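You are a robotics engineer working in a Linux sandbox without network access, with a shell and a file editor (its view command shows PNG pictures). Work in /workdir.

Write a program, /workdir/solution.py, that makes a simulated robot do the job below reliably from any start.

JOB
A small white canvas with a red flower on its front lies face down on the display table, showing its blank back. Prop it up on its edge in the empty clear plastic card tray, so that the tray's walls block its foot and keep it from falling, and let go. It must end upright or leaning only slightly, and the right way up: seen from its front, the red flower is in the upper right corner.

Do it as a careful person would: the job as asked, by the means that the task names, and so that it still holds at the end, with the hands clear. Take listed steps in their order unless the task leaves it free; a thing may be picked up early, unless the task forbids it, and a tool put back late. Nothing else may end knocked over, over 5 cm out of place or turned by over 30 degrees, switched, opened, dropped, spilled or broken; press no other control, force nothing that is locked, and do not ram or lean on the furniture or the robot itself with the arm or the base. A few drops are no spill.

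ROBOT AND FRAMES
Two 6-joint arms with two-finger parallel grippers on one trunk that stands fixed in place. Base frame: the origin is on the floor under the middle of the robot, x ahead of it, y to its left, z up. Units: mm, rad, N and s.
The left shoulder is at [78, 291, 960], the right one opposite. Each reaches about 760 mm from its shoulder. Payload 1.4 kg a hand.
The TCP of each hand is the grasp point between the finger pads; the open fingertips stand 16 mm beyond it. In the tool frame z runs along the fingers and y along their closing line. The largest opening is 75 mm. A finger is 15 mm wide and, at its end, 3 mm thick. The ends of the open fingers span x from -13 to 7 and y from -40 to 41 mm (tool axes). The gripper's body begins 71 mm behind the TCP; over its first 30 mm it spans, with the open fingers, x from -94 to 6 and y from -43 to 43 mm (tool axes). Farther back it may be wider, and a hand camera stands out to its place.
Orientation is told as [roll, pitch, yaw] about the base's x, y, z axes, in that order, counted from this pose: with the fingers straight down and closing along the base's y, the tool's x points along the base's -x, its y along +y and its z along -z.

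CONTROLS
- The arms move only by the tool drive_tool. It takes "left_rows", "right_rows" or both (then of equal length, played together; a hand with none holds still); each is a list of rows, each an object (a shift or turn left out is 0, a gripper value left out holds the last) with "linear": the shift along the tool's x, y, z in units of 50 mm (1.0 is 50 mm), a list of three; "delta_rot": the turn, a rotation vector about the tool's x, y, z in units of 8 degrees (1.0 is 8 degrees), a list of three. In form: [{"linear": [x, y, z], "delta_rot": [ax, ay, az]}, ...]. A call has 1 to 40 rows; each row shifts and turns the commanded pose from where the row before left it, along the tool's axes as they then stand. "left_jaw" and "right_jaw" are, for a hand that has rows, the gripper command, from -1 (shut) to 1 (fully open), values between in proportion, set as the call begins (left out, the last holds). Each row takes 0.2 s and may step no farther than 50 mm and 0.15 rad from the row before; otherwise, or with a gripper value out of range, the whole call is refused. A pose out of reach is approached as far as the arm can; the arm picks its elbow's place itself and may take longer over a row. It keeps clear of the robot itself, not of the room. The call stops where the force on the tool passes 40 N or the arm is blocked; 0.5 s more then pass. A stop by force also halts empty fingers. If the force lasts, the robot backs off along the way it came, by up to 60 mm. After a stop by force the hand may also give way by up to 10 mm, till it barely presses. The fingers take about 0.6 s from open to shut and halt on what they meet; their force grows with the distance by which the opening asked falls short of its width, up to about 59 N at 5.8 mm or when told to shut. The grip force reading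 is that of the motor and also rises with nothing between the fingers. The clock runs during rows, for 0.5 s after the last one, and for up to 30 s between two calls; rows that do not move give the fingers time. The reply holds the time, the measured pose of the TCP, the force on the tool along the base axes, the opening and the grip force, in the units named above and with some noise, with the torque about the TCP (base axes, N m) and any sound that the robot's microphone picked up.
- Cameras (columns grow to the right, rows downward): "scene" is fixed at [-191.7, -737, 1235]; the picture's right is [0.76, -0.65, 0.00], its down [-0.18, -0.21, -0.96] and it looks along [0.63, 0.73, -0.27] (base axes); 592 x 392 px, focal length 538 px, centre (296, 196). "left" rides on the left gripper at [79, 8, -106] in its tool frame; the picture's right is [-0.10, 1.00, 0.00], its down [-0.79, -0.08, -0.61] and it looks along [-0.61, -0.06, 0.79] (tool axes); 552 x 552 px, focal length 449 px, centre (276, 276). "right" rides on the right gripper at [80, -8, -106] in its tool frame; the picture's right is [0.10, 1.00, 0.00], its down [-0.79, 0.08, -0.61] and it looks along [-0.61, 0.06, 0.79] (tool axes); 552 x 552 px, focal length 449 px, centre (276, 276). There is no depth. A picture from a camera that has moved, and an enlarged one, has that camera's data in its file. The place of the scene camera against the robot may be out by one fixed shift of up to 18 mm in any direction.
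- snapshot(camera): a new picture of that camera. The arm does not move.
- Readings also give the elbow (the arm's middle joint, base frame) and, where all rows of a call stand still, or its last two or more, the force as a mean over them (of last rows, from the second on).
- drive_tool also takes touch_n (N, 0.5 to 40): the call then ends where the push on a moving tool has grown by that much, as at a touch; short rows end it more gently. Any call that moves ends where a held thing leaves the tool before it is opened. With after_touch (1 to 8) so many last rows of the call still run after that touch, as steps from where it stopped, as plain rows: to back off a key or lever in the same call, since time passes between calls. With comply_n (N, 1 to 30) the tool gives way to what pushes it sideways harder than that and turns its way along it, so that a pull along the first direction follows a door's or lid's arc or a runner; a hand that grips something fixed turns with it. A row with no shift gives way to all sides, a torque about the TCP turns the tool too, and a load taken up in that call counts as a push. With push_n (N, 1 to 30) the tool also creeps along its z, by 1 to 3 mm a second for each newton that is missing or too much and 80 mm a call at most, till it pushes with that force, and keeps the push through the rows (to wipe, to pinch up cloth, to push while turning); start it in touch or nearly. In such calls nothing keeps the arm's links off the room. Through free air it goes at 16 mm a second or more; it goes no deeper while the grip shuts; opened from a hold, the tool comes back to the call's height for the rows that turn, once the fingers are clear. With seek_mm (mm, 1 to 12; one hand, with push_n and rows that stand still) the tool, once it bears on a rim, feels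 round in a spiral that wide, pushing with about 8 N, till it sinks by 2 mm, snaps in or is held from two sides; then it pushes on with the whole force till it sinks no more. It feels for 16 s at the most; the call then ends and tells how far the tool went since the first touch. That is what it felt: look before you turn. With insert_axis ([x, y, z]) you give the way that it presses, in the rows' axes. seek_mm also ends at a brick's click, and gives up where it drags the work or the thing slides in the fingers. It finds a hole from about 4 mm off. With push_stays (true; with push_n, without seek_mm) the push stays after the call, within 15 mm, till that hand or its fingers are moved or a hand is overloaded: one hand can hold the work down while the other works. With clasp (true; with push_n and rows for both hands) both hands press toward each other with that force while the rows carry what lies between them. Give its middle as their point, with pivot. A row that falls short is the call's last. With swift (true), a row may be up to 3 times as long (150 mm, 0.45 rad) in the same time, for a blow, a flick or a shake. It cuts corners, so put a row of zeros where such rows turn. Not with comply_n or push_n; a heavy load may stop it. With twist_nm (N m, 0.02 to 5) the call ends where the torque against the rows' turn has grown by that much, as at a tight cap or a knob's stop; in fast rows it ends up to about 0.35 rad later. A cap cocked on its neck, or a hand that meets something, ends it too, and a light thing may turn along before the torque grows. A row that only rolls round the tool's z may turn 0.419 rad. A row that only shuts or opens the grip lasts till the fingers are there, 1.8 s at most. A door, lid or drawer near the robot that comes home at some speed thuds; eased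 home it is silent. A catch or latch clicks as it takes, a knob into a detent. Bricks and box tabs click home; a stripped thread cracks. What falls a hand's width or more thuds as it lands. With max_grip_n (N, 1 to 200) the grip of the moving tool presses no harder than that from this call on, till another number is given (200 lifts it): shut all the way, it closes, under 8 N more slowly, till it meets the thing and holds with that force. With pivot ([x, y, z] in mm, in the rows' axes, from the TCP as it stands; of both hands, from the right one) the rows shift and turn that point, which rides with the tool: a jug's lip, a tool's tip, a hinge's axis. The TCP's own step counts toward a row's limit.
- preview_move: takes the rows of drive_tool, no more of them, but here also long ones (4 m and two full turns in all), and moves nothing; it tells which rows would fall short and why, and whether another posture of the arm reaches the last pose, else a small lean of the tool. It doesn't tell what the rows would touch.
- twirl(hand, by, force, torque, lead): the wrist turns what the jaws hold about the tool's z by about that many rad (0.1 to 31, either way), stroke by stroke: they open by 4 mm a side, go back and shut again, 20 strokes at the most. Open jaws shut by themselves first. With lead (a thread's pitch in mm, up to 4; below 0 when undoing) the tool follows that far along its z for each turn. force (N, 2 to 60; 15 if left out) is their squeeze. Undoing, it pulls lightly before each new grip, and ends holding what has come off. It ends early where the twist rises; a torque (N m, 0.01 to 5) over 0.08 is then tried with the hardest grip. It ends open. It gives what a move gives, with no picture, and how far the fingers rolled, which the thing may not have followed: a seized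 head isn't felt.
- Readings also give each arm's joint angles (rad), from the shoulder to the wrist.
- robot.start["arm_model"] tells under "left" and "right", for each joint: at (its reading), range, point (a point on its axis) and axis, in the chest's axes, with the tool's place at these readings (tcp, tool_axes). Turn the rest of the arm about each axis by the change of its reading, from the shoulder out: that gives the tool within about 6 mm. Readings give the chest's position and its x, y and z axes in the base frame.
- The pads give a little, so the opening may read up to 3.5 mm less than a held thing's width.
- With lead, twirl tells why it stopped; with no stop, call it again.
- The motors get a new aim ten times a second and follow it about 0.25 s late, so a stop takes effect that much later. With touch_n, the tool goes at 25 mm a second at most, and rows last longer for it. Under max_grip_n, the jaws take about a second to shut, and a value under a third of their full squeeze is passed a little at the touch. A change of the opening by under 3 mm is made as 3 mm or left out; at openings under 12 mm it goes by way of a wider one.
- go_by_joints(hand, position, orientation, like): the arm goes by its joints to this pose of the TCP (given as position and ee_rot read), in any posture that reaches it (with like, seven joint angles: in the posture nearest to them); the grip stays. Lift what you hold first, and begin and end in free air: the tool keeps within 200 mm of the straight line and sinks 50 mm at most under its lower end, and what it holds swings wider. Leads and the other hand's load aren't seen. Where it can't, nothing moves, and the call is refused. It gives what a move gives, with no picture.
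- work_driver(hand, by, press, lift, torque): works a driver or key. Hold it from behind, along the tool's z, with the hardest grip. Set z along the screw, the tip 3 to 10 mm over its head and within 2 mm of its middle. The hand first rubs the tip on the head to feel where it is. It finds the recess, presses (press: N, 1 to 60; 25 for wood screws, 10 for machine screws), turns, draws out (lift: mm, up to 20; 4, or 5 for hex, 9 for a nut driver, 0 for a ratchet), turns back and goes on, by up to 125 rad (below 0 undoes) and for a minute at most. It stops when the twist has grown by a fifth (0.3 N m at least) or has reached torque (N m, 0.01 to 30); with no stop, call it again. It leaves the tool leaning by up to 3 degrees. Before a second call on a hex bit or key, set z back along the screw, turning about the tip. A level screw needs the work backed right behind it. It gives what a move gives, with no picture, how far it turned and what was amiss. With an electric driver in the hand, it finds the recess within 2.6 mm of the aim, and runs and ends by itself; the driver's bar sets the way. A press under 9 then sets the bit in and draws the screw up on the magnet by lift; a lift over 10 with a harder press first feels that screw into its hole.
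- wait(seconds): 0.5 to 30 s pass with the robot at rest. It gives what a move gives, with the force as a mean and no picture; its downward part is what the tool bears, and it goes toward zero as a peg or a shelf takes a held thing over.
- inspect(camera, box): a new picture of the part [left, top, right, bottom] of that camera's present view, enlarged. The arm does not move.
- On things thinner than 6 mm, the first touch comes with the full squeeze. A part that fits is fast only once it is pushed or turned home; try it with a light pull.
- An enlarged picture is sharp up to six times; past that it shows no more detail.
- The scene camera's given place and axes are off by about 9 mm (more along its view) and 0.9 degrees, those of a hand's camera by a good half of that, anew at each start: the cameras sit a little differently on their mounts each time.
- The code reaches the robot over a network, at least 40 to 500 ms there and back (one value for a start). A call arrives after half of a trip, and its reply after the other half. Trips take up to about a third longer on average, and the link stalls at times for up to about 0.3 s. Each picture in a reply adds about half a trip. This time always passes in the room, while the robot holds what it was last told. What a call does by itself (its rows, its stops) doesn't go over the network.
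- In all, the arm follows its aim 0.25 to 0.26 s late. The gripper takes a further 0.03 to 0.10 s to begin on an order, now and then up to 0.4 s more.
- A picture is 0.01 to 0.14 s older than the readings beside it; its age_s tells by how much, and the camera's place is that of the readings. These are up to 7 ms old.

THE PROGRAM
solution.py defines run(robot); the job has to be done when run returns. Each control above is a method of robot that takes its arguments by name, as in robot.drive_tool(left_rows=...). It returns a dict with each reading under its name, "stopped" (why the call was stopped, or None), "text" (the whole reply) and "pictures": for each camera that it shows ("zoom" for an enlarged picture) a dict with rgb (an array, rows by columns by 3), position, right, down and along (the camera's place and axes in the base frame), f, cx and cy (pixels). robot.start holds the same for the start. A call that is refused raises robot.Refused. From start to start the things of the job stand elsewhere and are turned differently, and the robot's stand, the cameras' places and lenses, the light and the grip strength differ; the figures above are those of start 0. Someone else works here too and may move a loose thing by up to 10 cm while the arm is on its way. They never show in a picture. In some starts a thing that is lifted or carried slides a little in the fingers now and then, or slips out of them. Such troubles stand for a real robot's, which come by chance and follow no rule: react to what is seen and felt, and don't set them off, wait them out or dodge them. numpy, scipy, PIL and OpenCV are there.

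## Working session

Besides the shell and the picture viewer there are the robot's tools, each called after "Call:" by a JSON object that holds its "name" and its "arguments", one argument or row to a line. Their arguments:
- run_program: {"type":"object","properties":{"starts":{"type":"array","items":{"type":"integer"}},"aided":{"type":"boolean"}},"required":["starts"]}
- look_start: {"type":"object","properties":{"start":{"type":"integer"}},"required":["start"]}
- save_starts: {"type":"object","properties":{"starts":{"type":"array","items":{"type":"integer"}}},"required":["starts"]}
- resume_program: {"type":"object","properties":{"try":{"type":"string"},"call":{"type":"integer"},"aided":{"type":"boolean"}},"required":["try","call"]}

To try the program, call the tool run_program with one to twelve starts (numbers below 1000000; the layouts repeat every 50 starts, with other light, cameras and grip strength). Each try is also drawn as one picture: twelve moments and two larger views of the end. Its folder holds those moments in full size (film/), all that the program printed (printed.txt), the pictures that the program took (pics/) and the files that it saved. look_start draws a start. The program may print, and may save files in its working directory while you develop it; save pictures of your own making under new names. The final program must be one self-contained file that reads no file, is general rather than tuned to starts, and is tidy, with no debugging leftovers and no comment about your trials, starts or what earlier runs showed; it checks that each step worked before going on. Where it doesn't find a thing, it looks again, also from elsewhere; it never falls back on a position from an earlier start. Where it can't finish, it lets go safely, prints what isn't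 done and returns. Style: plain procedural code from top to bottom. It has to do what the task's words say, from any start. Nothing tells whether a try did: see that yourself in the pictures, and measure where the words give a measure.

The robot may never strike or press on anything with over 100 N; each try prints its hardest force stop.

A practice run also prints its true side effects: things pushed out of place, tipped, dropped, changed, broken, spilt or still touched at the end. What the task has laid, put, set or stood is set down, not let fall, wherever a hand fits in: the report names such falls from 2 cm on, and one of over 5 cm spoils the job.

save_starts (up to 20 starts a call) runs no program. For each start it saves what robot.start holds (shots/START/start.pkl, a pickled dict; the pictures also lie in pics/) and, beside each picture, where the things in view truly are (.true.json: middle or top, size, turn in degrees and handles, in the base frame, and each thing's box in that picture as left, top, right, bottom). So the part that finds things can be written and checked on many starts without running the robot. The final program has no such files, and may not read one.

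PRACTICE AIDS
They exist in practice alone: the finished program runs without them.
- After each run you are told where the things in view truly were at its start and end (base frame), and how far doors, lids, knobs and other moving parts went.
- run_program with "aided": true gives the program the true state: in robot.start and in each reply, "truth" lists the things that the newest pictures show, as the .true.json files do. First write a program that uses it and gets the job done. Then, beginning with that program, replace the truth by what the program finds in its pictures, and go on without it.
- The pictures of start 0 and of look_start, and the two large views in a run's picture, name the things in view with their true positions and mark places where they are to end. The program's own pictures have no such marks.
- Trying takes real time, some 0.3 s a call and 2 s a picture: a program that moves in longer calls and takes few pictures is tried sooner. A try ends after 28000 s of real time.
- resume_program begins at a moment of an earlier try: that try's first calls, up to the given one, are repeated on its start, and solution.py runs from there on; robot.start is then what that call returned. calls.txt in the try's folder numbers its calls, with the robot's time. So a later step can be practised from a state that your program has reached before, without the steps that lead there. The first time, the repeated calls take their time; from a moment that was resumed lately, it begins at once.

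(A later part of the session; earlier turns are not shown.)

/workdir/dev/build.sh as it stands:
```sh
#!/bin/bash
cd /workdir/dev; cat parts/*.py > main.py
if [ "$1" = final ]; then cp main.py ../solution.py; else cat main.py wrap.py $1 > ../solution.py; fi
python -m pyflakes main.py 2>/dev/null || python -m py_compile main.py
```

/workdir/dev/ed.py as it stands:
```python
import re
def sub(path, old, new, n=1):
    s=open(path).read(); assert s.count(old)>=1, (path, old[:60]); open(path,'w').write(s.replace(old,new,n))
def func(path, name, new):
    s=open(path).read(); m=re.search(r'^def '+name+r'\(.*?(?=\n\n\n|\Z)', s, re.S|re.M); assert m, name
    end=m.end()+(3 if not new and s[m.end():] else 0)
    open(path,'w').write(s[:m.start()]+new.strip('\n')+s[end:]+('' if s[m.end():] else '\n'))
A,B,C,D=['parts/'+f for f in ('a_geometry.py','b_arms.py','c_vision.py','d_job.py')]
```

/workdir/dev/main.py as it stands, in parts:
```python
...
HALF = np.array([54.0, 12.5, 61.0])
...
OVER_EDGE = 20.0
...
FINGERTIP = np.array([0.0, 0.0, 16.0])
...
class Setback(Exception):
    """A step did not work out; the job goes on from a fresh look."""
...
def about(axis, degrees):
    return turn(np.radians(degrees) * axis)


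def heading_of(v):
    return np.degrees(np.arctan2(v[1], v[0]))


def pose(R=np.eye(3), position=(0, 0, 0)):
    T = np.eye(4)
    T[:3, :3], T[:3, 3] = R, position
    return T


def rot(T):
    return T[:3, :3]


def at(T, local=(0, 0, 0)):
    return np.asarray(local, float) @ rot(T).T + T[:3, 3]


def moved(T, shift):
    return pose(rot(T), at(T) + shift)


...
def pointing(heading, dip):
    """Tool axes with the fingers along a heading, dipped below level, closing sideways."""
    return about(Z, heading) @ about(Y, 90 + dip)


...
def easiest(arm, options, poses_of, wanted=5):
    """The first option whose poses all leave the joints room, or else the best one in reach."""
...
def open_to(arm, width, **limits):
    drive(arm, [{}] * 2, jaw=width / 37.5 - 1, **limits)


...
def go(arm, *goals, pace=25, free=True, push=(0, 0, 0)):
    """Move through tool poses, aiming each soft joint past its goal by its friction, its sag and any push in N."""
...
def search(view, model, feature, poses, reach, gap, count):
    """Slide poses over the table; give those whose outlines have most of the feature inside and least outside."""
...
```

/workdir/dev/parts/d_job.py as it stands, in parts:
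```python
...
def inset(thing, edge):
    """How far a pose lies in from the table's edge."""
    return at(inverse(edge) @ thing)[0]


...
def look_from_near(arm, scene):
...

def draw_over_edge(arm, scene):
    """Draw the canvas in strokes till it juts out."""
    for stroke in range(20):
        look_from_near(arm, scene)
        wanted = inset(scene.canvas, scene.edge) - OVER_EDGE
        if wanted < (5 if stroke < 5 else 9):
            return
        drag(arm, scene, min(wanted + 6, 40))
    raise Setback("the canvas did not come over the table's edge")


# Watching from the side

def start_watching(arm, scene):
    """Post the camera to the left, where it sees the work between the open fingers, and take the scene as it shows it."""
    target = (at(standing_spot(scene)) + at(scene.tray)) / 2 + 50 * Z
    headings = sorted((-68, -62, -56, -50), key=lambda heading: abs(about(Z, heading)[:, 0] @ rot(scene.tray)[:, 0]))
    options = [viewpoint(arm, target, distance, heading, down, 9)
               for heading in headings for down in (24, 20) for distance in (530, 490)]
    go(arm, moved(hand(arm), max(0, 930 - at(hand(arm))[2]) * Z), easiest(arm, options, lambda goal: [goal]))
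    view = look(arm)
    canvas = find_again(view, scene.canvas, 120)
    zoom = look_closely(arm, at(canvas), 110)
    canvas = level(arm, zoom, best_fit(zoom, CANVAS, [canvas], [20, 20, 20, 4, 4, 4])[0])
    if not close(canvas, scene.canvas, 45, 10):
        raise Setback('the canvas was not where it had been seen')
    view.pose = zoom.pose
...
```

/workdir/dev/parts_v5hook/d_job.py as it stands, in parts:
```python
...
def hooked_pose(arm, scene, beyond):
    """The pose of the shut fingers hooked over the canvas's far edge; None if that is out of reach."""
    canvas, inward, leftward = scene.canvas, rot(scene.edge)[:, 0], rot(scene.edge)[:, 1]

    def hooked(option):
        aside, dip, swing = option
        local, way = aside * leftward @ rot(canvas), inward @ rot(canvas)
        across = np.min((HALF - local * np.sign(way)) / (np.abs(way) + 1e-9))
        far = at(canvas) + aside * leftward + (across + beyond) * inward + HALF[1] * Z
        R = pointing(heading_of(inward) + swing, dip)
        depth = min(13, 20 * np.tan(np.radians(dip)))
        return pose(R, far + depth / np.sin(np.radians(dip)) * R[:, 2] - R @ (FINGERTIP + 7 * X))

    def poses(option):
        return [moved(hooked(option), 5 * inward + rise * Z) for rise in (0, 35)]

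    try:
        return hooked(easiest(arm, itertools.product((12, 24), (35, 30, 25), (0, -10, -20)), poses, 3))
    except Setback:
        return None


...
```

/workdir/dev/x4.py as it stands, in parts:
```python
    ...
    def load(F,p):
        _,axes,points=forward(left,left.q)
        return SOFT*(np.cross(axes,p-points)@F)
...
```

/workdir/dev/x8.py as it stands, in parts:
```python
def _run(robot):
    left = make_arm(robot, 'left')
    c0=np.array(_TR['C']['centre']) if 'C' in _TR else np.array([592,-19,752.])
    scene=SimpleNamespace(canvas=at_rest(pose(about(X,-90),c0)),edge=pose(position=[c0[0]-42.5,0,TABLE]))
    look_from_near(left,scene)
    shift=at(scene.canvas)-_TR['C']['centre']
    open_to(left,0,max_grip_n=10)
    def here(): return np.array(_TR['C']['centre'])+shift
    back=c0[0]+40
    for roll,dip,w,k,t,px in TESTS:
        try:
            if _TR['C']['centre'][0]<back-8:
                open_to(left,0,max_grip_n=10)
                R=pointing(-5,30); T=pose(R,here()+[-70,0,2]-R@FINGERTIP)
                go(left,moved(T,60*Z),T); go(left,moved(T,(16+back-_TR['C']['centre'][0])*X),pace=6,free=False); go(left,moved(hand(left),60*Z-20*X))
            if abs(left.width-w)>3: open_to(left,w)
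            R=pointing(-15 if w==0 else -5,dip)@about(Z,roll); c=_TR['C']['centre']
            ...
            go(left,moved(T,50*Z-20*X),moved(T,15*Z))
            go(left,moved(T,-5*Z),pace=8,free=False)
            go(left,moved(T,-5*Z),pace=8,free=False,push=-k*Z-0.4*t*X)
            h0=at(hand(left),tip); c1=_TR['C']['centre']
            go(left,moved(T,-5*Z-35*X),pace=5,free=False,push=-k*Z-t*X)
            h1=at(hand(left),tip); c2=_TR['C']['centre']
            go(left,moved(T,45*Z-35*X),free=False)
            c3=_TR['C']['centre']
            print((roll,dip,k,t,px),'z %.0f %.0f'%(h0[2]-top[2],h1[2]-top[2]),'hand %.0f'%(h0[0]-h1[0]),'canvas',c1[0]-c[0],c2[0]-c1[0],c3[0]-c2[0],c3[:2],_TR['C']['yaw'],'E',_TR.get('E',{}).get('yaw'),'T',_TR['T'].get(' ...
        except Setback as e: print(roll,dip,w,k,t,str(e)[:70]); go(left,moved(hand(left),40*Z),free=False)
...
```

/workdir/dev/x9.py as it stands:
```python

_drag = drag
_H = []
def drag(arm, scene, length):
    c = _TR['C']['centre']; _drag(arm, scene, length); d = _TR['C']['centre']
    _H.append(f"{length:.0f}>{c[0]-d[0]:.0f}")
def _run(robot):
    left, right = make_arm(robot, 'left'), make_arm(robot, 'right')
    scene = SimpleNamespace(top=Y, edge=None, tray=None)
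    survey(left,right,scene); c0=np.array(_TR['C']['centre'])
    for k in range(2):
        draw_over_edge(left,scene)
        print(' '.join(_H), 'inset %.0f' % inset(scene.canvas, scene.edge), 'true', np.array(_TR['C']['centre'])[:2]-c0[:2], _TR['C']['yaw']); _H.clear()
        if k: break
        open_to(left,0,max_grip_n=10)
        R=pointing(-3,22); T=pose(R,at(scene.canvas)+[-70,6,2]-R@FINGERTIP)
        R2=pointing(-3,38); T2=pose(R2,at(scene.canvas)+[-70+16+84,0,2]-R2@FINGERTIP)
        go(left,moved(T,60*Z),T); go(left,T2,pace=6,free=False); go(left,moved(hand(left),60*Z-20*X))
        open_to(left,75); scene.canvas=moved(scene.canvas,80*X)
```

Call:
{"name": "run_program", "arguments": {
  "starts": [150,155,158,162,171,175,183,184],
  "aided": true
}}

```text
start 150: the program ran to its end; ended at 234 s after 79 calls; force stops 0; side effects: none; picture: runs/042_start150/film.png
truly, at the start (base frame, mm): red flower canvas middle [592.0, 81.0, 752.0], turned 180.0 degrees; right card tray top [629.0, -49.0, 742.0], turned 13.0 degrees; black loop flower middle [614.0, -313.0, 836.0], turned -89.0 degrees; contact card bundle middle [612.0, -189.0, 773.0], turned -104.0 degrees; picture sign middle [664.0, -202.0, 826.0], turned -104.0 degrees; right acrylic card tray middle [629.0, -49.0, 785.0], turned 13.0 degrees; business card stand middle [612.0, -189.0, 760.0], turned -104.0 degrees; workshop flyer pad middle [693.0, 253.0, 887.0], turned -95.0 degrees; clipboard middle [696.0, 252.0, 889.0], turned -95.0 degrees; small clear bottle middle [634.0, -338.0, 789.0], turned -90.0 degrees
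truly, at the end (base frame, mm): red flower canvas middle [572.0, 83.0, 752.0], turned -178.0 degrees; right card tray top [629.0, -49.0, 742.0], turned 13.0 degrees; right acrylic card tray middle [629.0, -49.0, 785.0], turned 13.0 degrees; black loop flower middle [614.0, -313.0, 836.0], turned -89.0 degrees; workshop flyer pad middle [693.0, 253.0, 887.0], turned -95.0 degrees; clipboard middle [696.0, 252.0, 889.0], turned -95.0 degrees; wire easel middle [709.0, 251.0, 834.0], turned -95.0 degrees; contact card bundle middle [612.0, -189.0, 773.0], turned -104.0 degrees; business card stand middle [612.0, -189.0, 760.0], turned -104.0 degrees; picture sign middle [664.0, -202.0, 826.0], turned -104.0 degrees; small clear bottle middle [634.0, -338.0, 789.0], turned -90.0 degrees; clipboard clip middle [738.0, 249.0, 1015.0], turned to -1.1 degrees (shut -3.0, open 25.0); mixed rose bunch middle [773.0, -316.0, 955.0], turned -90.0 degrees; ribbed blue vase middle [850.0, -56.0, 863.0], turned -90.0 degrees; gold-necked bottle middle [777.0, -336.0, 869.0], turned -90.0 degrees; white dahlia bouquet middle [838.0, -36.0, 988.0], turned -90.0 degrees
truly, parts that move: clipboard clip turns from -3 (shut) to 25 (open) degrees: -1.1 at the start, -1.1 to -1.1 on the way, -1.1 at the end
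29>13 16>2 14>4 inset 24 true [-19.   0.] -178.0
40>20 31>3 27>11 17>8 inset 23 true [-20.   2.] -178.0

start 155: the program ran to its end; ended at 418 s after 149 calls; force stops 0; side effects: none; picture: runs/042_start155/film.png
truly, at the start (base frame, mm): red flower canvas middle [643.0, 31.0, 752.0], turned 180.0 degrees; right card tray top [640.0, -105.0, 742.0], turned 88.0 degrees; right acrylic card tray middle [640.0, -105.0, 785.0], turned 88.0 degrees; black loop flower middle [664.0, -363.0, 836.0], turned -89.0 degrees; contact card bundle middle [661.0, -239.0, 773.0], turned -104.0 degrees; business card stand middle [661.0, -239.0, 760.0], turned -104.0 degrees; picture sign middle [714.0, -252.0, 826.0], turned -104.0 degrees
truly, at the end (base frame, mm): red flower canvas middle [628.0, 30.0, 752.0], turned -176.0 degrees; right card tray top [640.0, -105.0, 742.0], turned 88.0 degrees; right acrylic card tray middle [640.0, -105.0, 785.0], turned 88.0 degrees; workshop flyer pad middle [743.0, 203.0, 887.0], turned -95.0 degrees; clipboard middle [746.0, 203.0, 889.0], turned -95.0 degrees; wire easel middle [759.0, 201.0, 834.0], turned -95.0 degrees; black loop flower middle [664.0, -363.0, 836.0], turned -89.0 degrees; contact card bundle middle [661.0, -239.0, 773.0], turned -104.0 degrees; business card stand middle [661.0, -239.0, 760.0], turned -104.0 degrees; picture sign middle [714.0, -252.0, 826.0], turned -104.0 degrees; clipboard clip middle [788.0, 199.0, 1014.0], turned to -1.1 degrees (shut -3.0, open 25.0); small clear bottle middle [684.0, -388.0, 789.0], turned -90.0 degrees; ribbed blue vase middle [900.0, -106.0, 863.0], turned -90.0 degrees; mixed rose bunch middle [823.0, -366.0, 955.0], turned -90.0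 degrees; white dahlia bouquet middle [888.0, -86.0, 988.0], turned -90.0 degrees; wire flower middle [630.0, 466.0, 771.0], turned -102.0 degrees
truly, parts that move: clipboard clip turns from -3 (shut) to 25 (open) degrees: -1.1 at the start, -1.1 to -1.1 on the way, -1.1 at the end
29>12 18>2 16>1 15>4 inset 25 true [-19.  -1.] -179.0
40>11 40>2 40>11 40>3 40>10 40>10 40>3 40>14 32>11 22>6 16>1 inset 29 true [-15.  -1.] -176.0

start 158: the program ran to its end; ended at 496 s after 169 calls; force stops 0; side effects: none; picture: runs/042_start158/film.png
truly, at the start (base frame, mm): red flower canvas middle [593.0, 31.0, 752.0], turned 180.0 degrees; right card tray top [641.0, -109.0, 742.0], turned 177.0 degrees; contact card bundle middle [611.0, -239.0, 773.0], turned -104.0 degrees; workshop flyer pad middle [693.0, 202.0, 887.0], turned -95.0 degrees; clipboard middle [697.0, 202.0, 889.0], turned -95.0 degrees; picture sign middle [664.0, -252.0, 826.0], turned -104.0 degrees; right acrylic card tray middle [641.0, -109.0, 785.0], turned 177.0 degrees; business card stand middle [611.0, -239.0, 760.0], turned -104.0 degrees; clipboard clip middle [738.0, 199.0, 1015.0], turned to -1.1 degrees (shut -3.0, open 25.0); wire easel middle [709.0, 201.0, 834.0], turned -95.0 degrees
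truly, at the end (base frame, mm): red flower canvas middle [572.0, 39.0, 752.0], turned -175.0 degrees; right card tray top [641.0, -109.0, 742.0], turned 177.0 degrees; right acrylic card tray middle [641.0, -109.0, 785.0], turned 177.0 degrees; black loop flower middle [614.0, -363.0, 836.0], turned -89.0 degrees; workshop flyer pad middle [687.0, 209.0, 883.0], turned -97.0 degrees; clipboard middle [690.0, 209.0, 885.0], turned -97.0 degrees; wire easel middle [708.0, 204.0, 834.0], turned -97.0 degrees; contact card bundle middle [611.0, -239.0, 773.0], turned -104.0 degrees; business card stand middle [611.0, -239.0, 760.0], turned -104.0 degrees; picture sign middle [664.0, -252.0, 826.0], turned -104.0 degrees; small clear bottle middle [634.0, -388.0, 789.0], turned -90.0 degrees; clipboard clip middle [740.0, 203.0, 1007.0], turned to -0.9 degrees (shut -3.0, open 25.0); mixed rose bunch middle [773.0, -366.0, 955.0], turned -90.0 degrees; ribbed blue vase middle [850.0, -106.0, 863.0], turned -90.0 degrees; gold-necked bottle middle [776.0, -386.0, 869.0], turned -90.0 degrees; white dahlia bouquet middle [838.0, -86.0, 988.0], turned -90.0 degrees
truly, parts that move: clipboard clip turns from -3 (shut) to 25 (open) degrees: -1.1 at the start, -1.1 to -0.9 on the way, -0.9 at the end
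29>-57 40>4 40>18 40>16 40>27 21>10 inset 26 true [-18. -17.] -165.0
40>8 40>4 40>8 40>5 40>5 40>12 40>5 40>19 23>4 20>2 17>9 inset 22 true [-21.   8.] -175.0

start 162: the program ran to its end; ended at 345 s after 124 calls; force stops 0; side effects: none; picture: runs/042_start162/film.png
truly, at the start (base frame, mm): red flower canvas middle [643.0, 31.0, 752.0], turned 180.0 degrees; right card tray top [663.0, -94.0, 742.0], turned 2.0 degrees; black loop flower middle [664.0, -363.0, 836.0], turned -89.0 degrees; workshop flyer pad middle [743.0, 202.0, 887.0], turned -95.0 degrees
truly, at the end (base frame, mm): red flower canvas middle [628.0, 27.0, 752.0], turned -178.0 degrees; right card tray top [663.0, -94.0, 742.0], turned 2.0 degrees; right acrylic card tray middle [663.0, -94.0, 785.0], turned 2.0 degrees; workshop flyer pad middle [743.0, 202.0, 887.0], turned -95.0 degrees; clipboard middle [746.0, 202.0, 889.0], turned -95.0 degrees; wire easel middle [759.0, 201.0, 834.0], turned -95.0 degrees; black loop flower middle [664.0, -363.0, 836.0], turned -89.0 degrees; contact card bundle middle [661.0, -239.0, 773.0], turned -104.0 degrees; business card stand middle [661.0, -239.0, 760.0], turned -104.0 degrees; picture sign middle [714.0, -252.0, 826.0], turned -104.0 degrees; clipboard clip middle [788.0, 199.0, 1015.0], turned to -1.1 degrees (shut -3.0, open 25.0); small clear bottle middle [684.0, -388.0, 789.0], turned -90.0 degrees; ribbed blue vase middle [900.0, -106.0, 863.0], turned -90.0 degrees; mixed rose bunch middle [823.0, -366.0, 955.0], turned -90.0 degrees; white dahlia bouquet middle [888.0, -86.0, 988.0], turned -90.0 degrees
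truly, parts that move: clipboard clip turns from -3 (shut) to 25 (open) degrees: -1.1 at the start, -1.1 to -1.1 on the way, -1.1 at the end
29>8 21>1 19>2 16>-1 16>1 15>1 inset 28 true [-16.  -3.] 179.0
40>15 32>14 19>1 18>1 17>0 17>2 inset 29 true [-15.  -4.] -178.0

start 171: the program ran to its end; ended at 671 s after 239 calls; force stops 0; side effects: none; picture: runs/042_start171/film.png
truly, at the start (base frame, mm): red flower canvas middle [593.0, 31.0, 752.0], turned 180.0 degrees; right card tray top [634.0, -110.0, 742.0], turned 151.0 degrees; contact card bundle middle [611.0, -239.0, 773.0], turned -104.0 degrees; right acrylic card tray middle [634.0, -110.0, 785.0], turned 151.0 degrees; picture sign middle [664.0, -252.0, 826.0], turned -104.0 degrees; business card stand middle [611.0, -239.0, 760.0], turned -104.0 degrees; workshop flyer pad middle [693.0, 202.0, 887.0], turned -95.0 degrees; clipboard middle [697.0, 202.0, 889.0], turned -95.0 degrees; clipboard clip middle [738.0, 199.0, 1015.0], turned to -1.1 degrees (shut -3.0, open 25.0); wire easel middle [709.0, 201.0, 834.0], turned -95.0 degrees
truly, at the end (base frame, mm): red flower canvas middle [577.0, 27.0, 752.0], turned -173.0 degrees; right card tray top [634.0, -110.0, 742.0], turned 151.0 degrees; right acrylic card tray middle [634.0, -110.0, 785.0], turned 151.0 degrees; black loop flower middle [614.0, -363.0, 836.0], turned -89.0 degrees; workshop flyer pad middle [693.0, 202.0, 887.0], turned -95.0 degrees; clipboard middle [696.0, 202.0, 889.0], turned -95.0 degrees; wire easel middle [709.0, 201.0, 834.0], turned -95.0 degrees; contact card bundle middle [611.0, -239.0, 773.0], turned -104.0 degrees; business card stand middle [611.0, -239.0, 760.0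], turned -104.0 degrees; picture sign middle [664.0, -252.0, 826.0], turned -104.0 degrees; small clear bottle middle [634.0, -388.0, 789.0], turned -90.0 degrees; clipboard clip middle [738.0, 199.0, 1015.0], turned to -1.1 degrees (shut -3.0, open 25.0); mixed rose bunch middle [773.0, -366.0, 955.0], turned -90.0 degrees; ribbed blue vase middle [850.0, -106.0, 863.0], turned -90.0 degrees; gold-necked bottle middle [776.0, -386.0, 869.0], turned -90.0 degrees
truly, parts that move: clipboard clip turns from -3 (shut) to 25 (open) degrees: -1.1 at the start, -1.1 to -1.1 on the way, -1.1 at the end
29>5 25>2 22>1 22>2 19>1 19>2 17>1 16>1 inset 29 true [-15.  -3.] -179.0
40>9 40>8 40>5 40>10 40>5 40>3 40>8 40>2 40>3 40>9 39>4 36>10 25>3 23>4 19>2 16>1 15>2 inset 27 true [-16.  -4.] -173.0

start 175: the program ran to its end; ended at 187 s after 68 calls; force stops 0; side effects: none; picture: runs/042_start175/film.png
truly, at the start (base frame, mm): red flower canvas middle [642.0, 81.0, 752.0], turned -180.0 degrees; right card tray top [751.0, -10.0, 742.0], turned 1.0 degrees; contact card bundle middle [661.0, -189.0, 773.0], turned -104.0 degrees; business card stand middle [661.0, -189.0, 760.0], turned -104.0 degrees; picture sign middle [714.0, -202.0, 826.0], turned -104.0 degrees
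truly, at the end (base frame, mm): red flower canvas middle [625.0, 83.0, 752.0], turned -178.0 degrees; right card tray top [751.0, -10.0, 742.0], turned 1.0 degrees; right acrylic card tray middle [751.0, -10.0, 785.0], turned 1.0 degrees; workshop flyer pad middle [743.0, 253.0, 887.0], turned -95.0 degrees; clipboard middle [746.0, 253.0, 889.0], turned -95.0 degrees; wire easel middle [759.0, 251.0, 834.0], turned -95.0 degrees; black loop flower middle [664.0, -313.0, 836.0], turned -89.0 degrees; contact card bundle middle [661.0, -189.0, 773.0], turned -104.0 degrees; business card stand middle [661.0, -189.0, 760.0], turned -104.0 degrees; picture sign middle [714.0, -202.0, 826.0], turned -104.0 degrees; clipboard clip middle [788.0, 249.0, 1014.0], turned to -1.1 degrees (shut -3.0, open 25.0); small clear bottle middle [684.0, -338.0, 789.0], turned -90.0 degrees; ribbed blue vase middle [900.0, -56.0, 863.0], turned -90.0 degrees; mixed rose bunch middle [823.0, -316.0, 955.0], turned -90.0 degrees; white dahlia bouquet middle [888.0, -36.0, 988.0], turned -90.0 degrees
truly, parts that move: clipboard clip turns from -3 (shut) to 25 (open) degrees: -1.1 at the start, -1.1 to -1.1 on the way, -1.1 at the end
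29>26 inset 17 true [-26.   1.] -177.0
40>31 40>6 40>29 21>7 14>2 inset 26 true [-17.   2.] -178.0

start 183: the program ran to its end; ended at 1034 s after 337 calls; force stops 0; side effects: none; picture: runs/042_start183/film.png
truly, at the start (base frame, mm): red flower canvas middle [642.0, -19.0, 752.0], turned -180.0 degrees; right card tray top [751.0, -110.0, 742.0], turned 1.0 degrees; contact card bundle middle [661.0, -289.0, 773.0], turned -104.0 degrees
truly, at the end (base frame, mm): red flower canvas middle [629.0, -23.0, 752.0], turned 164.0 degrees; right card tray top [770.0, -116.0, 742.0], turned -2.0 degrees; right acrylic card tray middle [770.0, -116.0, 785.0], turned -2.0 degrees; wire easel middle [759.0, 151.0, 834.0], turned -95.0 degrees; workshop flyer pad middle [743.0, 152.0, 887.0], turned -95.0 degrees; clipboard middle [746.0, 152.0, 889.0], turned -95.0 degrees; contact card bundle middle [661.0, -289.0, 773.0], turned -104.0 degrees; business card stand middle [661.0, -289.0, 760.0], turned -104.0 degrees; picture sign middle [714.0, -302.0, 826.0], turned -104.0 degrees; black loop flower middle [664.0, -413.0, 836.0], turned -89.0 degrees; clipboard clip middle [788.0, 149.0, 1015.0], turned to -1.1 degrees (shut -3.0, open 25.0); ribbed blue vase middle [900.0, -156.0, 863.0], turned -90.0 degrees; wire flower middle [680.0, 319.0, 762.0], turned -90.0 degrees; small clear bottle middle [684.0, -438.0, 789.0], turned -90.0 degrees; white dahlia bouquet middle [888.0, -136.0, 988.0], turned -90.0 degrees; black pen middle [852.0, -325.0, 745.0], turned -72.0 degrees
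truly, parts that move: clipboard clip turns from -3 (shut) to 25 (open) degrees: -1.1 at the start, -1.1 to -1.1 on the way, -1.1 at the end
29>1 28>2 26>2 24>0 23>0 23>1 21>1 19>0 18>0 17>0 16>0 16>-1 16>-1 16>0 16>0 inset 29 true [-14.   0.] 173.0
FAILED Setback("the canvas did not come over the table's edge")

start 184: the program ran to its end; ended at 184 s after 63 calls; force stops 0; side effects: none; picture: runs/042_start184/film.png
truly, at the start (base frame, mm): red flower canvas middle [642.0, 31.0, 752.0], turned -180.0 degrees; right card tray top [751.0, -60.0, 742.0], turned 1.0 degrees; contact card bundle middle [661.0, -239.0, 773.0], turned -104.0 degrees; black loop flower middle [664.0, -363.0, 836.0], turned -89.0 degrees; business card stand middle [661.0, -239.0, 760.0], turned -104.0 degrees; picture sign middle [714.0, -252.0, 826.0], turned -104.0 degrees
truly, at the end (base frame, mm): red flower canvas middle [617.0, 22.0, 752.0], turned -168.0 degrees; right card tray top [751.0, -60.0, 742.0], turned 1.0 degrees; right acrylic card tray middle [751.0, -60.0, 785.0], turned 1.0 degrees; workshop flyer pad middle [743.0, 202.0, 887.0], turned -95.0 degrees; clipboard middle [746.0, 202.0, 889.0], turned -95.0 degrees; wire easel middle [759.0, 201.0, 834.0], turned -95.0 degrees; black loop flower middle [664.0, -363.0, 836.0], turned -89.0 degrees; contact card bundle middle [661.0, -239.0, 773.0], turned -104.0 degrees; business card stand middle [661.0, -239.0, 760.0], turned -104.0 degrees; picture sign middle [714.0, -252.0, 826.0], turned -104.0 degrees; small clear bottle middle [684.0, -388.0, 789.0], turned -90.0 degrees; ribbed blue vase middle [900.0, -106.0, 863.0], turned -90.0 degrees; mixed rose bunch middle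 [823.0, -366.0, 955.0], turned -90.0 degrees; white dahlia bouquet middle [888.0, -86.0, 988.0], turned -90.0 degrees
truly, parts that move: clipboard clip turns from -3 (shut) to 25 (open) degrees: -1.1 at the start, -1.1 to -1.1 on the way, -1.1 at the end
29>24 inset 19 true [-24.  -2.] -176.0
40>7 40>33 40>34 16>13 inset 18 true [-25.  -9.] -168.0
```

```bash
cd /workdir/dev; cat > k4.py <<'E'
import re,glob,sys,pickle,numpy as np
for d in sorted(glob.glob(f'/workdir/runs/{sys.argv[1]}_start*')):
    t=open(d+'/trace.txt').read().split('\n'); L={e[1]:e[3] for e in pickle.load(open(d+'/log.pkl','rb')) if e[0]=='drive'}
    out=[]
    for i,l in enumerate(t):
        if '> drag' in l:
            ch=re.search(r'chose \((.*)\)',t[i+1])[1].replace(' ','')
            g=[x for x in t[i+2:i+9] if ' go l' in x]
            if len(g)<5: continue
            er=[[float(v) for v in re.search(r'err \[(.*?)\]',x)[1].split()] for x in g]
            cx=[int(re.search(r'C=\[(\d+)',x)[1]) for x in g]; n=[int(x.split()[0]) for x in g]
            gx=[float(re.search(r'go l \[\s*(\S+)',x)[1]) for x in g]
            F=[L[k]['left_wrist_force'][2] for k in n]
            out.append(f"{ch} z{er[1][2]:.0f},{er[2][2]:.0f},{er[3][2]:.0f} F{F[1]:.0f},{F[2]:.0f},{F[3]:.0f} {(cx[0]-cx[4])/(gx[2]-gx[3])*100:.0f}%")
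    print(d.split('start')[1],' | '.join(out[:12]))
E
python k4.py 042
```

```text
150 0,30,-15 z9,7,7 F4,6,2 45% | 0,30,-15 z6,4,5 F3,7,1 13% | 0,30,-15 z7,5,5 F3,4,1 28% | 0,30,-15 z8,5,7 F4,6,2 50% | 0,30,-15 z7,4,5 F3,6,2 10% | 0,30,-15 z7,5,5 F4,6,2 40% | 0,30,-15 z8,5,6 F4,5,-0 48%
155 0,30,-15 z9,6,7 F4,8,2 41% | 0,30,-15 z8,6,5 F3,7,2 11% | 0,30,-15 z7,6,6 F4,8,1 6% | 0,30,-15 z8,4,6 F3,6,1 27% | 0,30,-15 z9,6,6 F3,4,2 28% | 0,30,-15 z7,5,6 F4,6,1 5% | 0,30,-15 z10,6,6 F3,8,2 28% | 0,30,-15 z8,6,7 F4,6,2 8% | 0,30,-15 z8,6,5 F3,8,2 25% | 0,30,-15 z10,7,6 F4,7,2 25% | 0,30,-15 z8,6,6 F3,6,2 8% | 0,30,-15 z8,6,5 F4,5,2 35%
158 0,30,-15 z1,-0,0 F2,7,0 52% | 0,30,-15 z-0,-2,-2 F2,5,2 10% | 0,30,-15 z1,-1,-2 F2,7,1 45% | 0,30,-15 z1,-1,-2 F3,2,2 40% | 0,30,-15 z1,-2,-1 F3,5,0 68% | 0,30,-15 z0,-2,-2 F2,6,1 47% | 0,30,-15 z-0,-2,-3 F3,7,1 20% | 0,30,-15 z-1,-2,-2 F3,5,1 10% | 0,30,-15 z1,-1,-2 F3,5,2 20% | 0,30,-15 z1,-0,-1 F3,5,2 13% | 0,30,-15 z2,-2,-2 F1,6,0 13% | 0,30,-15 z1,-1,-1 F3,6,2 30%
162 0,30,-15 z17,13,13 F4,6,4 27% | 0,30,-15 z14,10,12 F4,5,2 5% | 0,30,-15 z16,12,13 F4,5,3 10% | 0,30,-15 z14,10,12 F5,6,2 -6% | 0,30,-15 z13,9,12 F4,7,2 6% | 0,30,-15 z15,10,12 F5,6,2 7% | 0,30,-15 z14,10,11 F5,7,2 38% | 0,30,-15 z13,10,11 F5,5,0 43% | 0,30,-15 z13,10,11 F4,8,1 5% | 0,30,-15 z14,11,11 F4,6,2 6% | 0,30,-15 z12,9,10 F4,4,3 0% | 0,30,-15 z14,10,12 F5,6,0 12%
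171 0,30,-15 z8,4,6 F5,7,1 17% | 0,30,-15 z7,4,5 F2,7,1 8% | 0,30,-15 z6,4,4 F3,6,2 4% | 0,30,-15 z7,4,5 F4,7,2 9% | 0,30,-15 z7,4,5 F4,8,2 5% | 0,30,-15 z7,5,5 F3,7,1 11% | 0,30,-15 z8,5,5 F4,4,1 6% | 0,30,-15 z7,5,6 F0,8,2 6% | 0,30,-15 z7,4,5 F3,8,1 22% | 0,30,-15 z8,5,6 F3,6,2 20% | 0,30,-15 z8,6,6 F4,7,2 12% | 0,30,-15 z7,4,4 F4,7,1 25%
175 0,30,-15 z1,-4,-3 F1,6,1 91% | 0,30,-15 z2,-4,-4 F3,6,1 78% | 0,30,-15 z1,-5,-5 F3,4,2 15% | 0,30,-15 z4,-6,-6 F2,5,-0 73% | 0,30,-15 z-2,-5,-5 F3,2,0 34% | 0,30,-15 z-0,-6,-6 F3,3,1 14%
183 0,30,-15 z18,14,16 F6,8,3 3% | 0,30,-15 z16,13,14 F4,6,0 7% | 0,30,-15 z16,11,13 F5,5,2 8% | 0,30,-15 z16,13,13 F4,6,3 0% | 0,30,-15 z15,12,12 F4,6,2 0% | 0,30,-15 z16,12,14 F4,7,2 4% | 0,30,-15 z17,12,15 F3,6,3 5% | 0,30,-15 z15,11,11 F4,6,5 0% | 0,30,-15 z16,11,12 F4,6,2 0% | 0,30,-15 z16,11,13 F4,7,3 0% | 0,30,-15 z15,13,13 F4,8,3 0% | 0,30,-15 z14,11,13 F3,6,2 -6%
184 0,30,-15 z4,1,1 F3,8,1 83% | 0,30,-15 z1,-1,-1 F3,6,1 18% | 0,30,-15 z2,1,0 F3,8,0 83% | 0,30,-15 z2,-1,-1 F3,6,1 85% | 0,30,-15 z2,-1,0 F4,7,1 82%
```

```bash
cd /workdir/dev; python - <<'E'
s=open('x8.py').read()
a=s.index('TESTS=['); b=s.index('\n',a)
s=s[:a]+"TESTS=[(-95,d,0,k,0.8*k,15) for k in (5,3) for d in (12,16,20,24,28,32,44,50)]"+s[b:]
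s=s.replace("back=c0[0]+40","back=c0[0]+22").replace("print((roll,dip,k,t,px),","print((dip,k),").replace(",c3[:2],_TR['C']['yaw'],'E',_TR.get('E',{}).get('yaw'),'T',_TR['T'].get('centre',[0,0])[:2])",",_TR['C']['yaw'],end=' | ')").replace("np.array([592,-19,752.])","np.array([643,31,752.])")
s=s.replace("    shift=at(scene","    c0=np.array(_TR['C']['centre'])\n    shift=at(scene")
open('x8.py','w').write(s)
E
./build.sh x8.py
```

```text
(no output)
```

Call:
{"name": "run_program", "arguments": {
  "starts": [183,162,171,175],
  "aided": true
}}

```text
start 183: the program ran to its end; ended at 175 s after 73 calls; force stops 0; side effects: none; picture: runs/043_start183/film.png
truly, at the start (base frame, mm): red flower canvas middle [642.0, -19.0, 752.0], turned -180.0 degrees; right card tray top [751.0, -110.0, 742.0], turned 1.0 degrees; contact card bundle middle [661.0, -289.0, 773.0], turned -104.0 degrees
truly, at the end (base frame, mm): red flower canvas middle [696.0, -33.0, 752.0], turned -172.0 degrees; right acrylic card tray middle [756.0, -128.0, 785.0], turned 2.0 degrees; workshop flyer pad middle [743.0, 152.0, 887.0], turned -95.0 degrees; clipboard middle [746.0, 152.0, 889.0], turned -95.0 degrees; wire easel middle [759.0, 151.0, 834.0], turned -95.0 degrees; contact card bundle middle [661.0, -289.0, 773.0], turned -104.0 degrees; ribbed blue vase middle [900.0, -156.0, 863.0], turned -90.0 degrees; picture sign middle [714.0, -302.0, 826.0], turned -104.0 degrees; business card stand middle [661.0, -289.0, 760.0], turned -104.0 degrees; clipboard clip middle [788.0, 149.0, 1015.0], turned to -1.1 degrees (shut -3.0, open 25.0); white dahlia bouquet middle [888.0, -136.0, 988.0], turned -90.0 degrees; yellow daisy sprig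 middle [998.0, 5.0, 897.0], turned -89.0 degrees; slim clear vase middle [1010.0, -9.0, 797.0], turned -90.0 degrees; black pen middle [852.0, -325.0, 745.0], turned -72.0 degrees; black loop flower middle [664.0, -413.0, 836.0], turned -89.0 degrees; teal flower card middle [899.0, 331.0, 867.0], turned -90.0 degrees
truly, parts that move: clipboard clip turns from -3 (shut) to 25 (open) degrees: -1.1 at the start, -1.1 to -1.1 on the way, -1.1 at the end
-95 12 0 5 4.0 stopped in row 8 (left hand): the arm was blocked (hand on something o
-95 16 0 5 4.0 stopped in row 7 (left hand): the arm was blocked (hand on something o
(20, 5) z 10 10 hand 35 canvas 11.0 -20.0 0.0 -179.0 | (24, 5) z 12 7 hand 37 canvas 7.0 -3.0 0.0 -179.0 | (28, 5) z 5 7 hand 35 canvas 3.0 -12.0 -1.0 -176.0 | (32, 5) z 4 6 hand 36 canvas 3.0 -1.0 -1.0 -176.0 | (44, 5) z 4 5 hand 38 canvas 4.0 0.0 0.0 -176.0 | -95 50 0 5 4.0 a pose is out of reach of the left arm
(12, 3) z 21 21 hand 36 canvas 18.0 -9.0 5.0 -177.0 | (16, 3) z 18 17 hand 35 canvas 15.0 -22.0 0.0 -171.0 | (20, 3) z 20 10 hand 38 canvas 6.0 -1.0 -1.0 -172.0 | (24, 3) z 11 9 hand 36 canvas 6.0 -3.0 -1.0 -172.0 | (28, 3) z 7 8 hand 35 canvas 3.0 -4.0 0.0 -172.0 | (32, 3) z 7 7 hand 37 canvas 1.0 -3.0 0.0 -172.0 | -95 44 0 3 2.4000000000000004 a pose is out of reach of the left arm
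-95 50 0 3 2.4000000000000004 a pose is out of reach of the left arm

start 162: the program ran to its end; ended at 192 s after 88 calls; force stops 0; side effects: none; picture: runs/043_start162/film.png
truly, at the start (base frame, mm): red flower canvas middle [643.0, 31.0, 752.0], turned 180.0 degrees; right card tray top [663.0, -94.0, 742.0], turned 2.0 degrees; black loop flower middle [664.0, -363.0, 836.0], turned -89.0 degrees; workshop flyer pad middle [743.0, 202.0, 887.0], turned -95.0 degrees
truly, at the end (base frame, mm): red flower canvas middle [659.0, -4.0, 752.0], turned -177.0 degrees; right card tray top [675.0, -100.0, 742.0], turned -1.0 degrees; right acrylic card tray middle [675.0, -100.0, 785.0], turned -1.0 degrees; contact card bundle middle [661.0, -239.0, 773.0], turned -104.0 degrees; business card stand middle [661.0, -239.0, 760.0], turned -104.0 degrees; workshop flyer pad middle [742.0, 200.0, 883.0], turned -93.0 degrees; wire easel middle [763.0, 201.0, 834.0], turned -93.0 degrees; clipboard middle [745.0, 200.0, 885.0], turned -93.0 degrees; picture sign middle [714.0, -252.0, 826.0], turned -104.0 degrees; ribbed blue vase middle [900.0, -106.0, 863.0], turned -90.0 degrees; clipboard clip middle [795.0, 198.0, 1007.0], turned to -0.9 degrees (shut -3.0, open 25.0); black pen middle [852.0, -275.0, 745.0], turned -72.0 degrees; black loop flower middle [664.0, -363.0, 836.0], turned -89.0 degrees; white dahlia bouquet middle [888.0, -86.0, 988.0], turned -90.0 degrees; slim clear vase middle [1010.0, 41.0, 797.0], turned -90.0 degrees; wire flower middle [680.0, 369.0, 762.0], turned -90.0 degrees
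truly, parts that move: clipboard clip turns from -3 (shut) to 25 (open) degrees: -1.1 at the start, -1.1 to -0.7 on the way, -0.9 at the end
-95 12 0 5 4.0 stopped in row 8 (left hand): the arm was blocked (hand on something o
-95 16 0 5 4.0 stopped in row 6 (left hand): the arm was blocked (hand on something o
-95 20 0 5 4.0 stopped in row 7 (left hand): the arm was blocked (hand on something o
(24, 5) z 9 11 hand 36 canvas 1.0 -24.0 -1.0 180.0 | (28, 5) z 5 6 hand 34 canvas 6.0 -19.0 -1.0 -179.0 | (32, 5) z 3 6 hand 34 canvas 6.0 -11.0 -1.0 -179.0 | (44, 5) z 3 3 hand 38 canvas 6.0 -1.0 0.0 -179.0 | (50, 5) z 2 2 hand 34 canvas 11.0 -11.0 0.0 -179.0 | (12, 3) z 22 23 hand 35 canvas 16.0 -22.0 3.0 -179.0 | (16, 3) z 26 17 hand 37 canvas 10.0 -6.0 3.0 -178.0 | (20, 3) z 11 11 hand 35 canvas 12.0 -28.0 -1.0 -177.0 | (24, 3) z 11 9 hand 35 canvas 7.0 -13.0 0.0 -175.0 | (28, 3) z 7 7 hand 33 canvas 2.0 -9.0 0.0 -176.0 | (32, 3) z 6 8 hand 35 canvas 5.0 -9.0 -1.0 -175.0 | (44, 3) z 4 6 hand 35 canvas 3.0 -2.0 0.0 -175.0 | (50, 3) z 4 5 hand 34 canvas 5.0 -6.0 0.0 -177.0 |

start 171: the program ran to its end; ended at 278 s after 123 calls; force stops 0; side effects: none; picture: runs/043_start171/film.png
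truly, at the start (base frame, mm): red flower canvas middle [593.0, 31.0, 752.0], turned 180.0 degrees; right card tray top [634.0, -110.0, 742.0], turned 151.0 degrees; contact card bundle middle [611.0, -239.0, 773.0], turned -104.0 degrees; right acrylic card tray middle [634.0, -110.0, 785.0], turned 151.0 degrees; picture sign middle [664.0, -252.0, 826.0], turned -104.0 degrees; business card stand middle [611.0, -239.0, 760.0], turned -104.0 degrees; workshop flyer pad middle [693.0, 202.0, 887.0], turned -95.0 degrees; clipboard middle [697.0, 202.0, 889.0], turned -95.0 degrees; clipboard clip middle [738.0, 199.0, 1015.0], turned to -1.1 degrees (shut -3.0, open 25.0); wire easel middle [709.0, 201.0, 834.0], turned -95.0 degrees
truly, at the end (base frame, mm): red flower canvas middle [605.0, 33.0, 752.0], turned 179.0 degrees; right card tray top [634.0, -110.0, 742.0], turned 151.0 degrees; right acrylic card tray middle [634.0, -110.0, 785.0], turned 151.0 degrees; wire easel middle [709.0, 201.0, 834.0], turned -95.0 degrees; workshop flyer pad middle [693.0, 203.0, 887.0], turned -95.0 degrees; clipboard middle [696.0, 202.0, 889.0], turned -95.0 degrees; contact card bundle middle [611.0, -239.0, 773.0], turned -104.0 degrees; business card stand middle [611.0, -239.0, 760.0], turned -104.0 degrees; picture sign middle [664.0, -252.0, 826.0], turned -104.0 degrees; ribbed blue vase middle [850.0, -106.0, 863.0], turned -90.0 degrees; clipboard clip middle [738.0, 199.0, 1014.0], turned to -1.1 degrees (shut -3.0, open 25.0); slim clear vase middle [960.0, 41.0, 797.0], turned -90.0 degrees; white dahlia bouquet middle [838.0, -86.0, 988.0], turned -90.0 degrees; yellow daisy sprig middle [948.0, 55.0, 897.0], turned -89.0 degrees; black pen middle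 [802.0, -275.0, 745.0], turned -72.0 degrees; black loop flower middle [614.0, -363.0, 836.0], turned -89.0 degrees
truly, parts that move: clipboard clip turns from -3 (shut) to 25 (open) degrees: -1.1 at the start, -1.1 to -1.1 on the way, -1.1 at the end
(12, 5) z 11 9 hand 38 canvas 3.0 -14.0 5.0 -178.0 | (16, 5) z 5 4 hand 38 canvas 0.0 -24.0 2.0 -177.0 | (20, 5) z -2 0 hand 37 canvas 0.0 -30.0 0.0 -178.0 | (24, 5) z -2 -2 hand 37 canvas 1.0 -9.0 0.0 180.0 | (28, 5) z -2 -1 hand 37 canvas 1.0 -10.0 0.0 179.0 | (32, 5) z -1 -1 hand 36 canvas 2.0 -11.0 0.0 179.0 | (44, 5) z -2 -1 hand 36 canvas 1.0 -2.0 0.0 179.0 | (50, 5) z -1 -0 hand 32 canvas 0.0 -11.0 0.0 178.0 | (12, 3) z 13 10 hand 37 canvas 3.0 -12.0 5.0 -179.0 | (16, 3) z 6 6 hand 36 canvas 0.0 -19.0 2.0 -177.0 | (20, 3) z -0 -0 hand 35 canvas 0.0 -7.0 0.0 -176.0 | (24, 3) z -1 0 hand 36 canvas 1.0 -10.0 0.0 -177.0 | (28, 3) z -1 -0 hand 35 canvas 1.0 -12.0 0.0 -179.0 | (32, 3) z -1 -0 hand 37 canvas 1.0 -10.0 0.0 -180.0 | (44, 3) z -1 0 hand 35 canvas 1.0 -4.0 0.0 180.0 | (50, 3) z 0 1 hand 32 canvas 0.0 -8.0 0.0 179.0 |

start 175: the program ran to its end; ended at 319 s after 135 calls; force stops 0; side effects: none; picture: runs/043_start175/film.png
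truly, at the start (base frame, mm): red flower canvas middle [642.0, 81.0, 752.0], turned -180.0 degrees; right card tray top [751.0, -10.0, 742.0], turned 1.0 degrees; contact card bundle middle [661.0, -189.0, 773.0], turned -104.0 degrees; business card stand middle [661.0, -189.0, 760.0], turned -104.0 degrees; picture sign middle [714.0, -202.0, 826.0], turned -104.0 degrees
truly, at the end (base frame, mm): red flower canvas middle [632.0, 77.0, 752.0], turned -174.0 degrees; right card tray top [751.0, -11.0, 742.0], turned 1.0 degrees; right acrylic card tray middle [751.0, -11.0, 785.0], turned 1.0 degrees; workshop flyer pad middle [743.0, 253.0, 887.0], turned -95.0 degrees; clipboard middle [746.0, 252.0, 889.0], turned -95.0 degrees; wire easel middle [759.0, 251.0, 834.0], turned -95.0 degrees; contact card bundle middle [661.0, -189.0, 773.0], turned -104.0 degrees; business card stand middle [661.0, -189.0, 760.0], turned -104.0 degrees; picture sign middle [714.0, -202.0, 826.0], turned -104.0 degrees; clipboard clip middle [788.0, 249.0, 1014.0], turned to -1.1 degrees (shut -3.0, open 25.0); ribbed blue vase middle [900.0, -56.0, 863.0], turned -90.0 degrees; wire flower middle [680.0, 419.0, 762.0], turned -90.0 degrees; white dahlia bouquet middle [888.0, -36.0, 988.0], turned -90.0 degrees; yellow daisy sprig middle [998.0, 105.0, 897.0], turned -89.0 degrees; slim clear vase middle [1010.0, 91.0, 797.0], turned -90.0 degrees; black pen middle [852.0, -225.0, 745.0], turned -72.0 degrees
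truly, parts that move: clipboard clip turns from -3 (shut) to 25 (open) degrees: -1.1 at the start, -1.1 to -1.1 on the way, -1.1 at the end
(12, 5) z -7 -8 hand 38 canvas 0.0 -30.0 3.0 -178.0 | (16, 5) z -10 -11 hand 37 canvas 0.0 -16.0 1.0 -175.0 | (20, 5) z -13 -13 hand 36 canvas 0.0 -32.0 0.0 -176.0 | (24, 5) z -12 -12 hand 36 canvas 0.0 -33.0 0.0 -175.0 | (28, 5) z -12 -13 hand 36 canvas 0.0 -32.0 0.0 -176.0 | (32, 5) z -11 -11 hand 35 canvas 0.0 -31.0 0.0 -176.0 | (44, 5) z -9 -8 hand 35 canvas 0.0 -4.0 0.0 -175.0 | (50, 5) z -7 -7 hand 34 canvas 0.0 -26.0 0.0 -176.0 | (12, 3) z -6 -9 hand 38 canvas 1.0 -10.0 0.0 -172.0 | (16, 3) z -10 -14 hand 40 canvas 0.0 -1.0 0.0 -172.0 | (20, 3) z -13 -13 hand 37 canvas 0.0 -23.0 0.0 -174.0 | (24, 3) z -12 -12 hand 36 canvas 0.0 -26.0 0.0 -174.0 | (28, 3) z -12 -12 hand 37 canvas 0.0 -26.0 0.0 -174.0 | (32, 3) z -11 -10 hand 37 canvas 0.0 -28.0 0.0 -174.0 | (44, 3) z -7 -7 hand 34 canvas 0.0 -5.0 0.0 -174.0 | (50, 3) z -5 -6 hand 32 canvas 0.0 -24.0 0.0 -174.0 |
```

```bash
cd /workdir/dev; cp parts_v5hook/* parts/; cat > /tmp/e1.py <<'E'
import sys; sys.path.insert(0,'/workdir/dev')
from ed import *
sub(D,'''    """The pose of the shut fingers hooked over the canvas's far edge; None if that is out of reach."""
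    canvas, inward, leftward = scene.canvas, rot(scene.edge)[:, 0], rot(scene.edge)[:, 1]
''','''    """The shut fingers hooked over the canvas's far edge, steep enough for the camera to clear the table, or None."""
    canvas, inward, leftward = scene.canvas, rot(scene.edge)[:, 0], rot(scene.edge)[:, 1]
    dips = np.interp(inset(canvas, scene.edge), (45, 75), (25, 37)) + np.array([10, 5, 0])
''')
sub(D,"itertools.product((12, 24), (35, 30, 25), (0, -10, -20))","itertools.product((12, 24), dips, (0, -10, -20))")
func(D,'drag','''def drag(arm, scene, dips):
    """Stroke the canvas toward the robot with a finger pressed on it. On its side, the hand reaches farther."""
    inward, depth = rot(scene.edge)[:, 0], inset(scene.canvas, scene.edge)
    farthest = np.clip(115 - depth, -10, 35)

    def touching(dip, nearer, swing):
        R = pointing(heading_of(inward) + swing, dip) @ about(Z, -95)
        return pose(R, at(scene.canvas) + rot(scene.edge) @ [farthest - nearer, 6, HALF[1] - 5] - R @ FINGERTIP)

    options = [(dip, nearer, swing) for nearer in (0, 15, 30) for dip in dips for swing in (-15, -22)]
    dip, nearer, swing = easiest(arm, options, lambda option: [moved(touching(*option), 35 * Z)], 3)
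    start = touching(dip, nearer, swing)
    end = moved(start, -min(farthest - nearer + 50, depth - OVER_EDGE) * inward)
    open_to(arm, 0, max_grip_n=10)
    go(arm, moved(start, 65 * Z - 40 * inward), moved(start, 35 * Z))
    go(arm, start, pace=8, free=False)
    go(arm, start, pace=8, free=False, push=-5 * Z - 1.5 * inward)
    go(arm, end, pace=5, free=False, push=-5 * Z - 4 * inward)
    go(arm, moved(end, 35 * Z), moved(end, 65 * Z - 30 * inward), pace=12, free=False)
    open_to(arm, 75)
''')
func(D,'draw_over_edge','''def draw_over_edge(arm, scene):
    """Draw the canvas in strokes till it juts out. Each stroke that falls short corrects the next."""
    look_from_near(arm, scene)
    slack, beyond, dips = 5.0, 0.0, [26, 51, 31, 23]
    for stroke in range(30):
        before, inward = inset(scene.canvas, scene.edge), rot(scene.edge)[:, 0]
        wanted = min(before - OVER_EDGE, 40)
        if wanted < (5 if stroke < 5 else 9):
            return
        hooked = hooked_pose(arm, scene, beyond)
        if hooked is None:
            drag(arm, scene, dips)
            look_from_near(arm, scene)
            if before - inset(scene.canvas, scene.edge) < 10:
                dips = dips[1:] + dips[:1]
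            continue
        got_down = pull(arm, hooked, wanted + slack + beyond, inward)
        scene.canvas = moved(scene.canvas, -wanted * inward)
        look_from_near(arm, scene)
        short = wanted - before + inset(scene.canvas, scene.edge)
        if short < wanted + 3 and got_down:
            slack = np.clip(slack + min(0.7 * short, 9), 0, 22)
        elif 4 < short < wanted + 3:
            beyond = min(beyond + 8, 24)
    raise Setback("the canvas did not come over the table's edge")
''')
E
python /tmp/e1.py; python - <<'E'
s=open('/workdir/dev/x9.py').read()
s=s.replace('''def drag(arm, scene, length):
    c = _TR['C']['centre']; _drag(arm, scene, length); d = _TR['C']['centre']
    _H.append(f"{length:.0f}>{c[0]-d[0]:.0f}")''','''def drag(arm, scene, dips):
    c = _TR['C']['centre']; _drag(arm, scene, dips); d = _TR['C']['centre']
    _H.append(f"d{dips[0]}>{c[0]-d[0]:.0f}")
_pull = pull
def pull(arm, hooked, distance, inward):
    c = _TR['C']['centre']; r = _pull(arm, hooked, distance, inward); d = _TR['C']['centre']
    _H.append(f"h{np.degrees(np.arcsin(-hooked[2,2])):.0f}{'' if r else '!'}:{distance:.0f}>{c[0]-d[0]:.0f}")
    return r''').replace("        draw_over_edge(left,scene)\n","        try: draw_over_edge(left,scene)\n        except Setback as e: print('SETBACK',e)\n").replace("[-70,6,2]","[-70,0,6]").replace("[-70+16+84,0,2]","[-70+16+80,-8,8]")
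open('/workdir/dev/x9.py','w').write(s)
E
./build.sh x9.py
```

```text
(no output)
```

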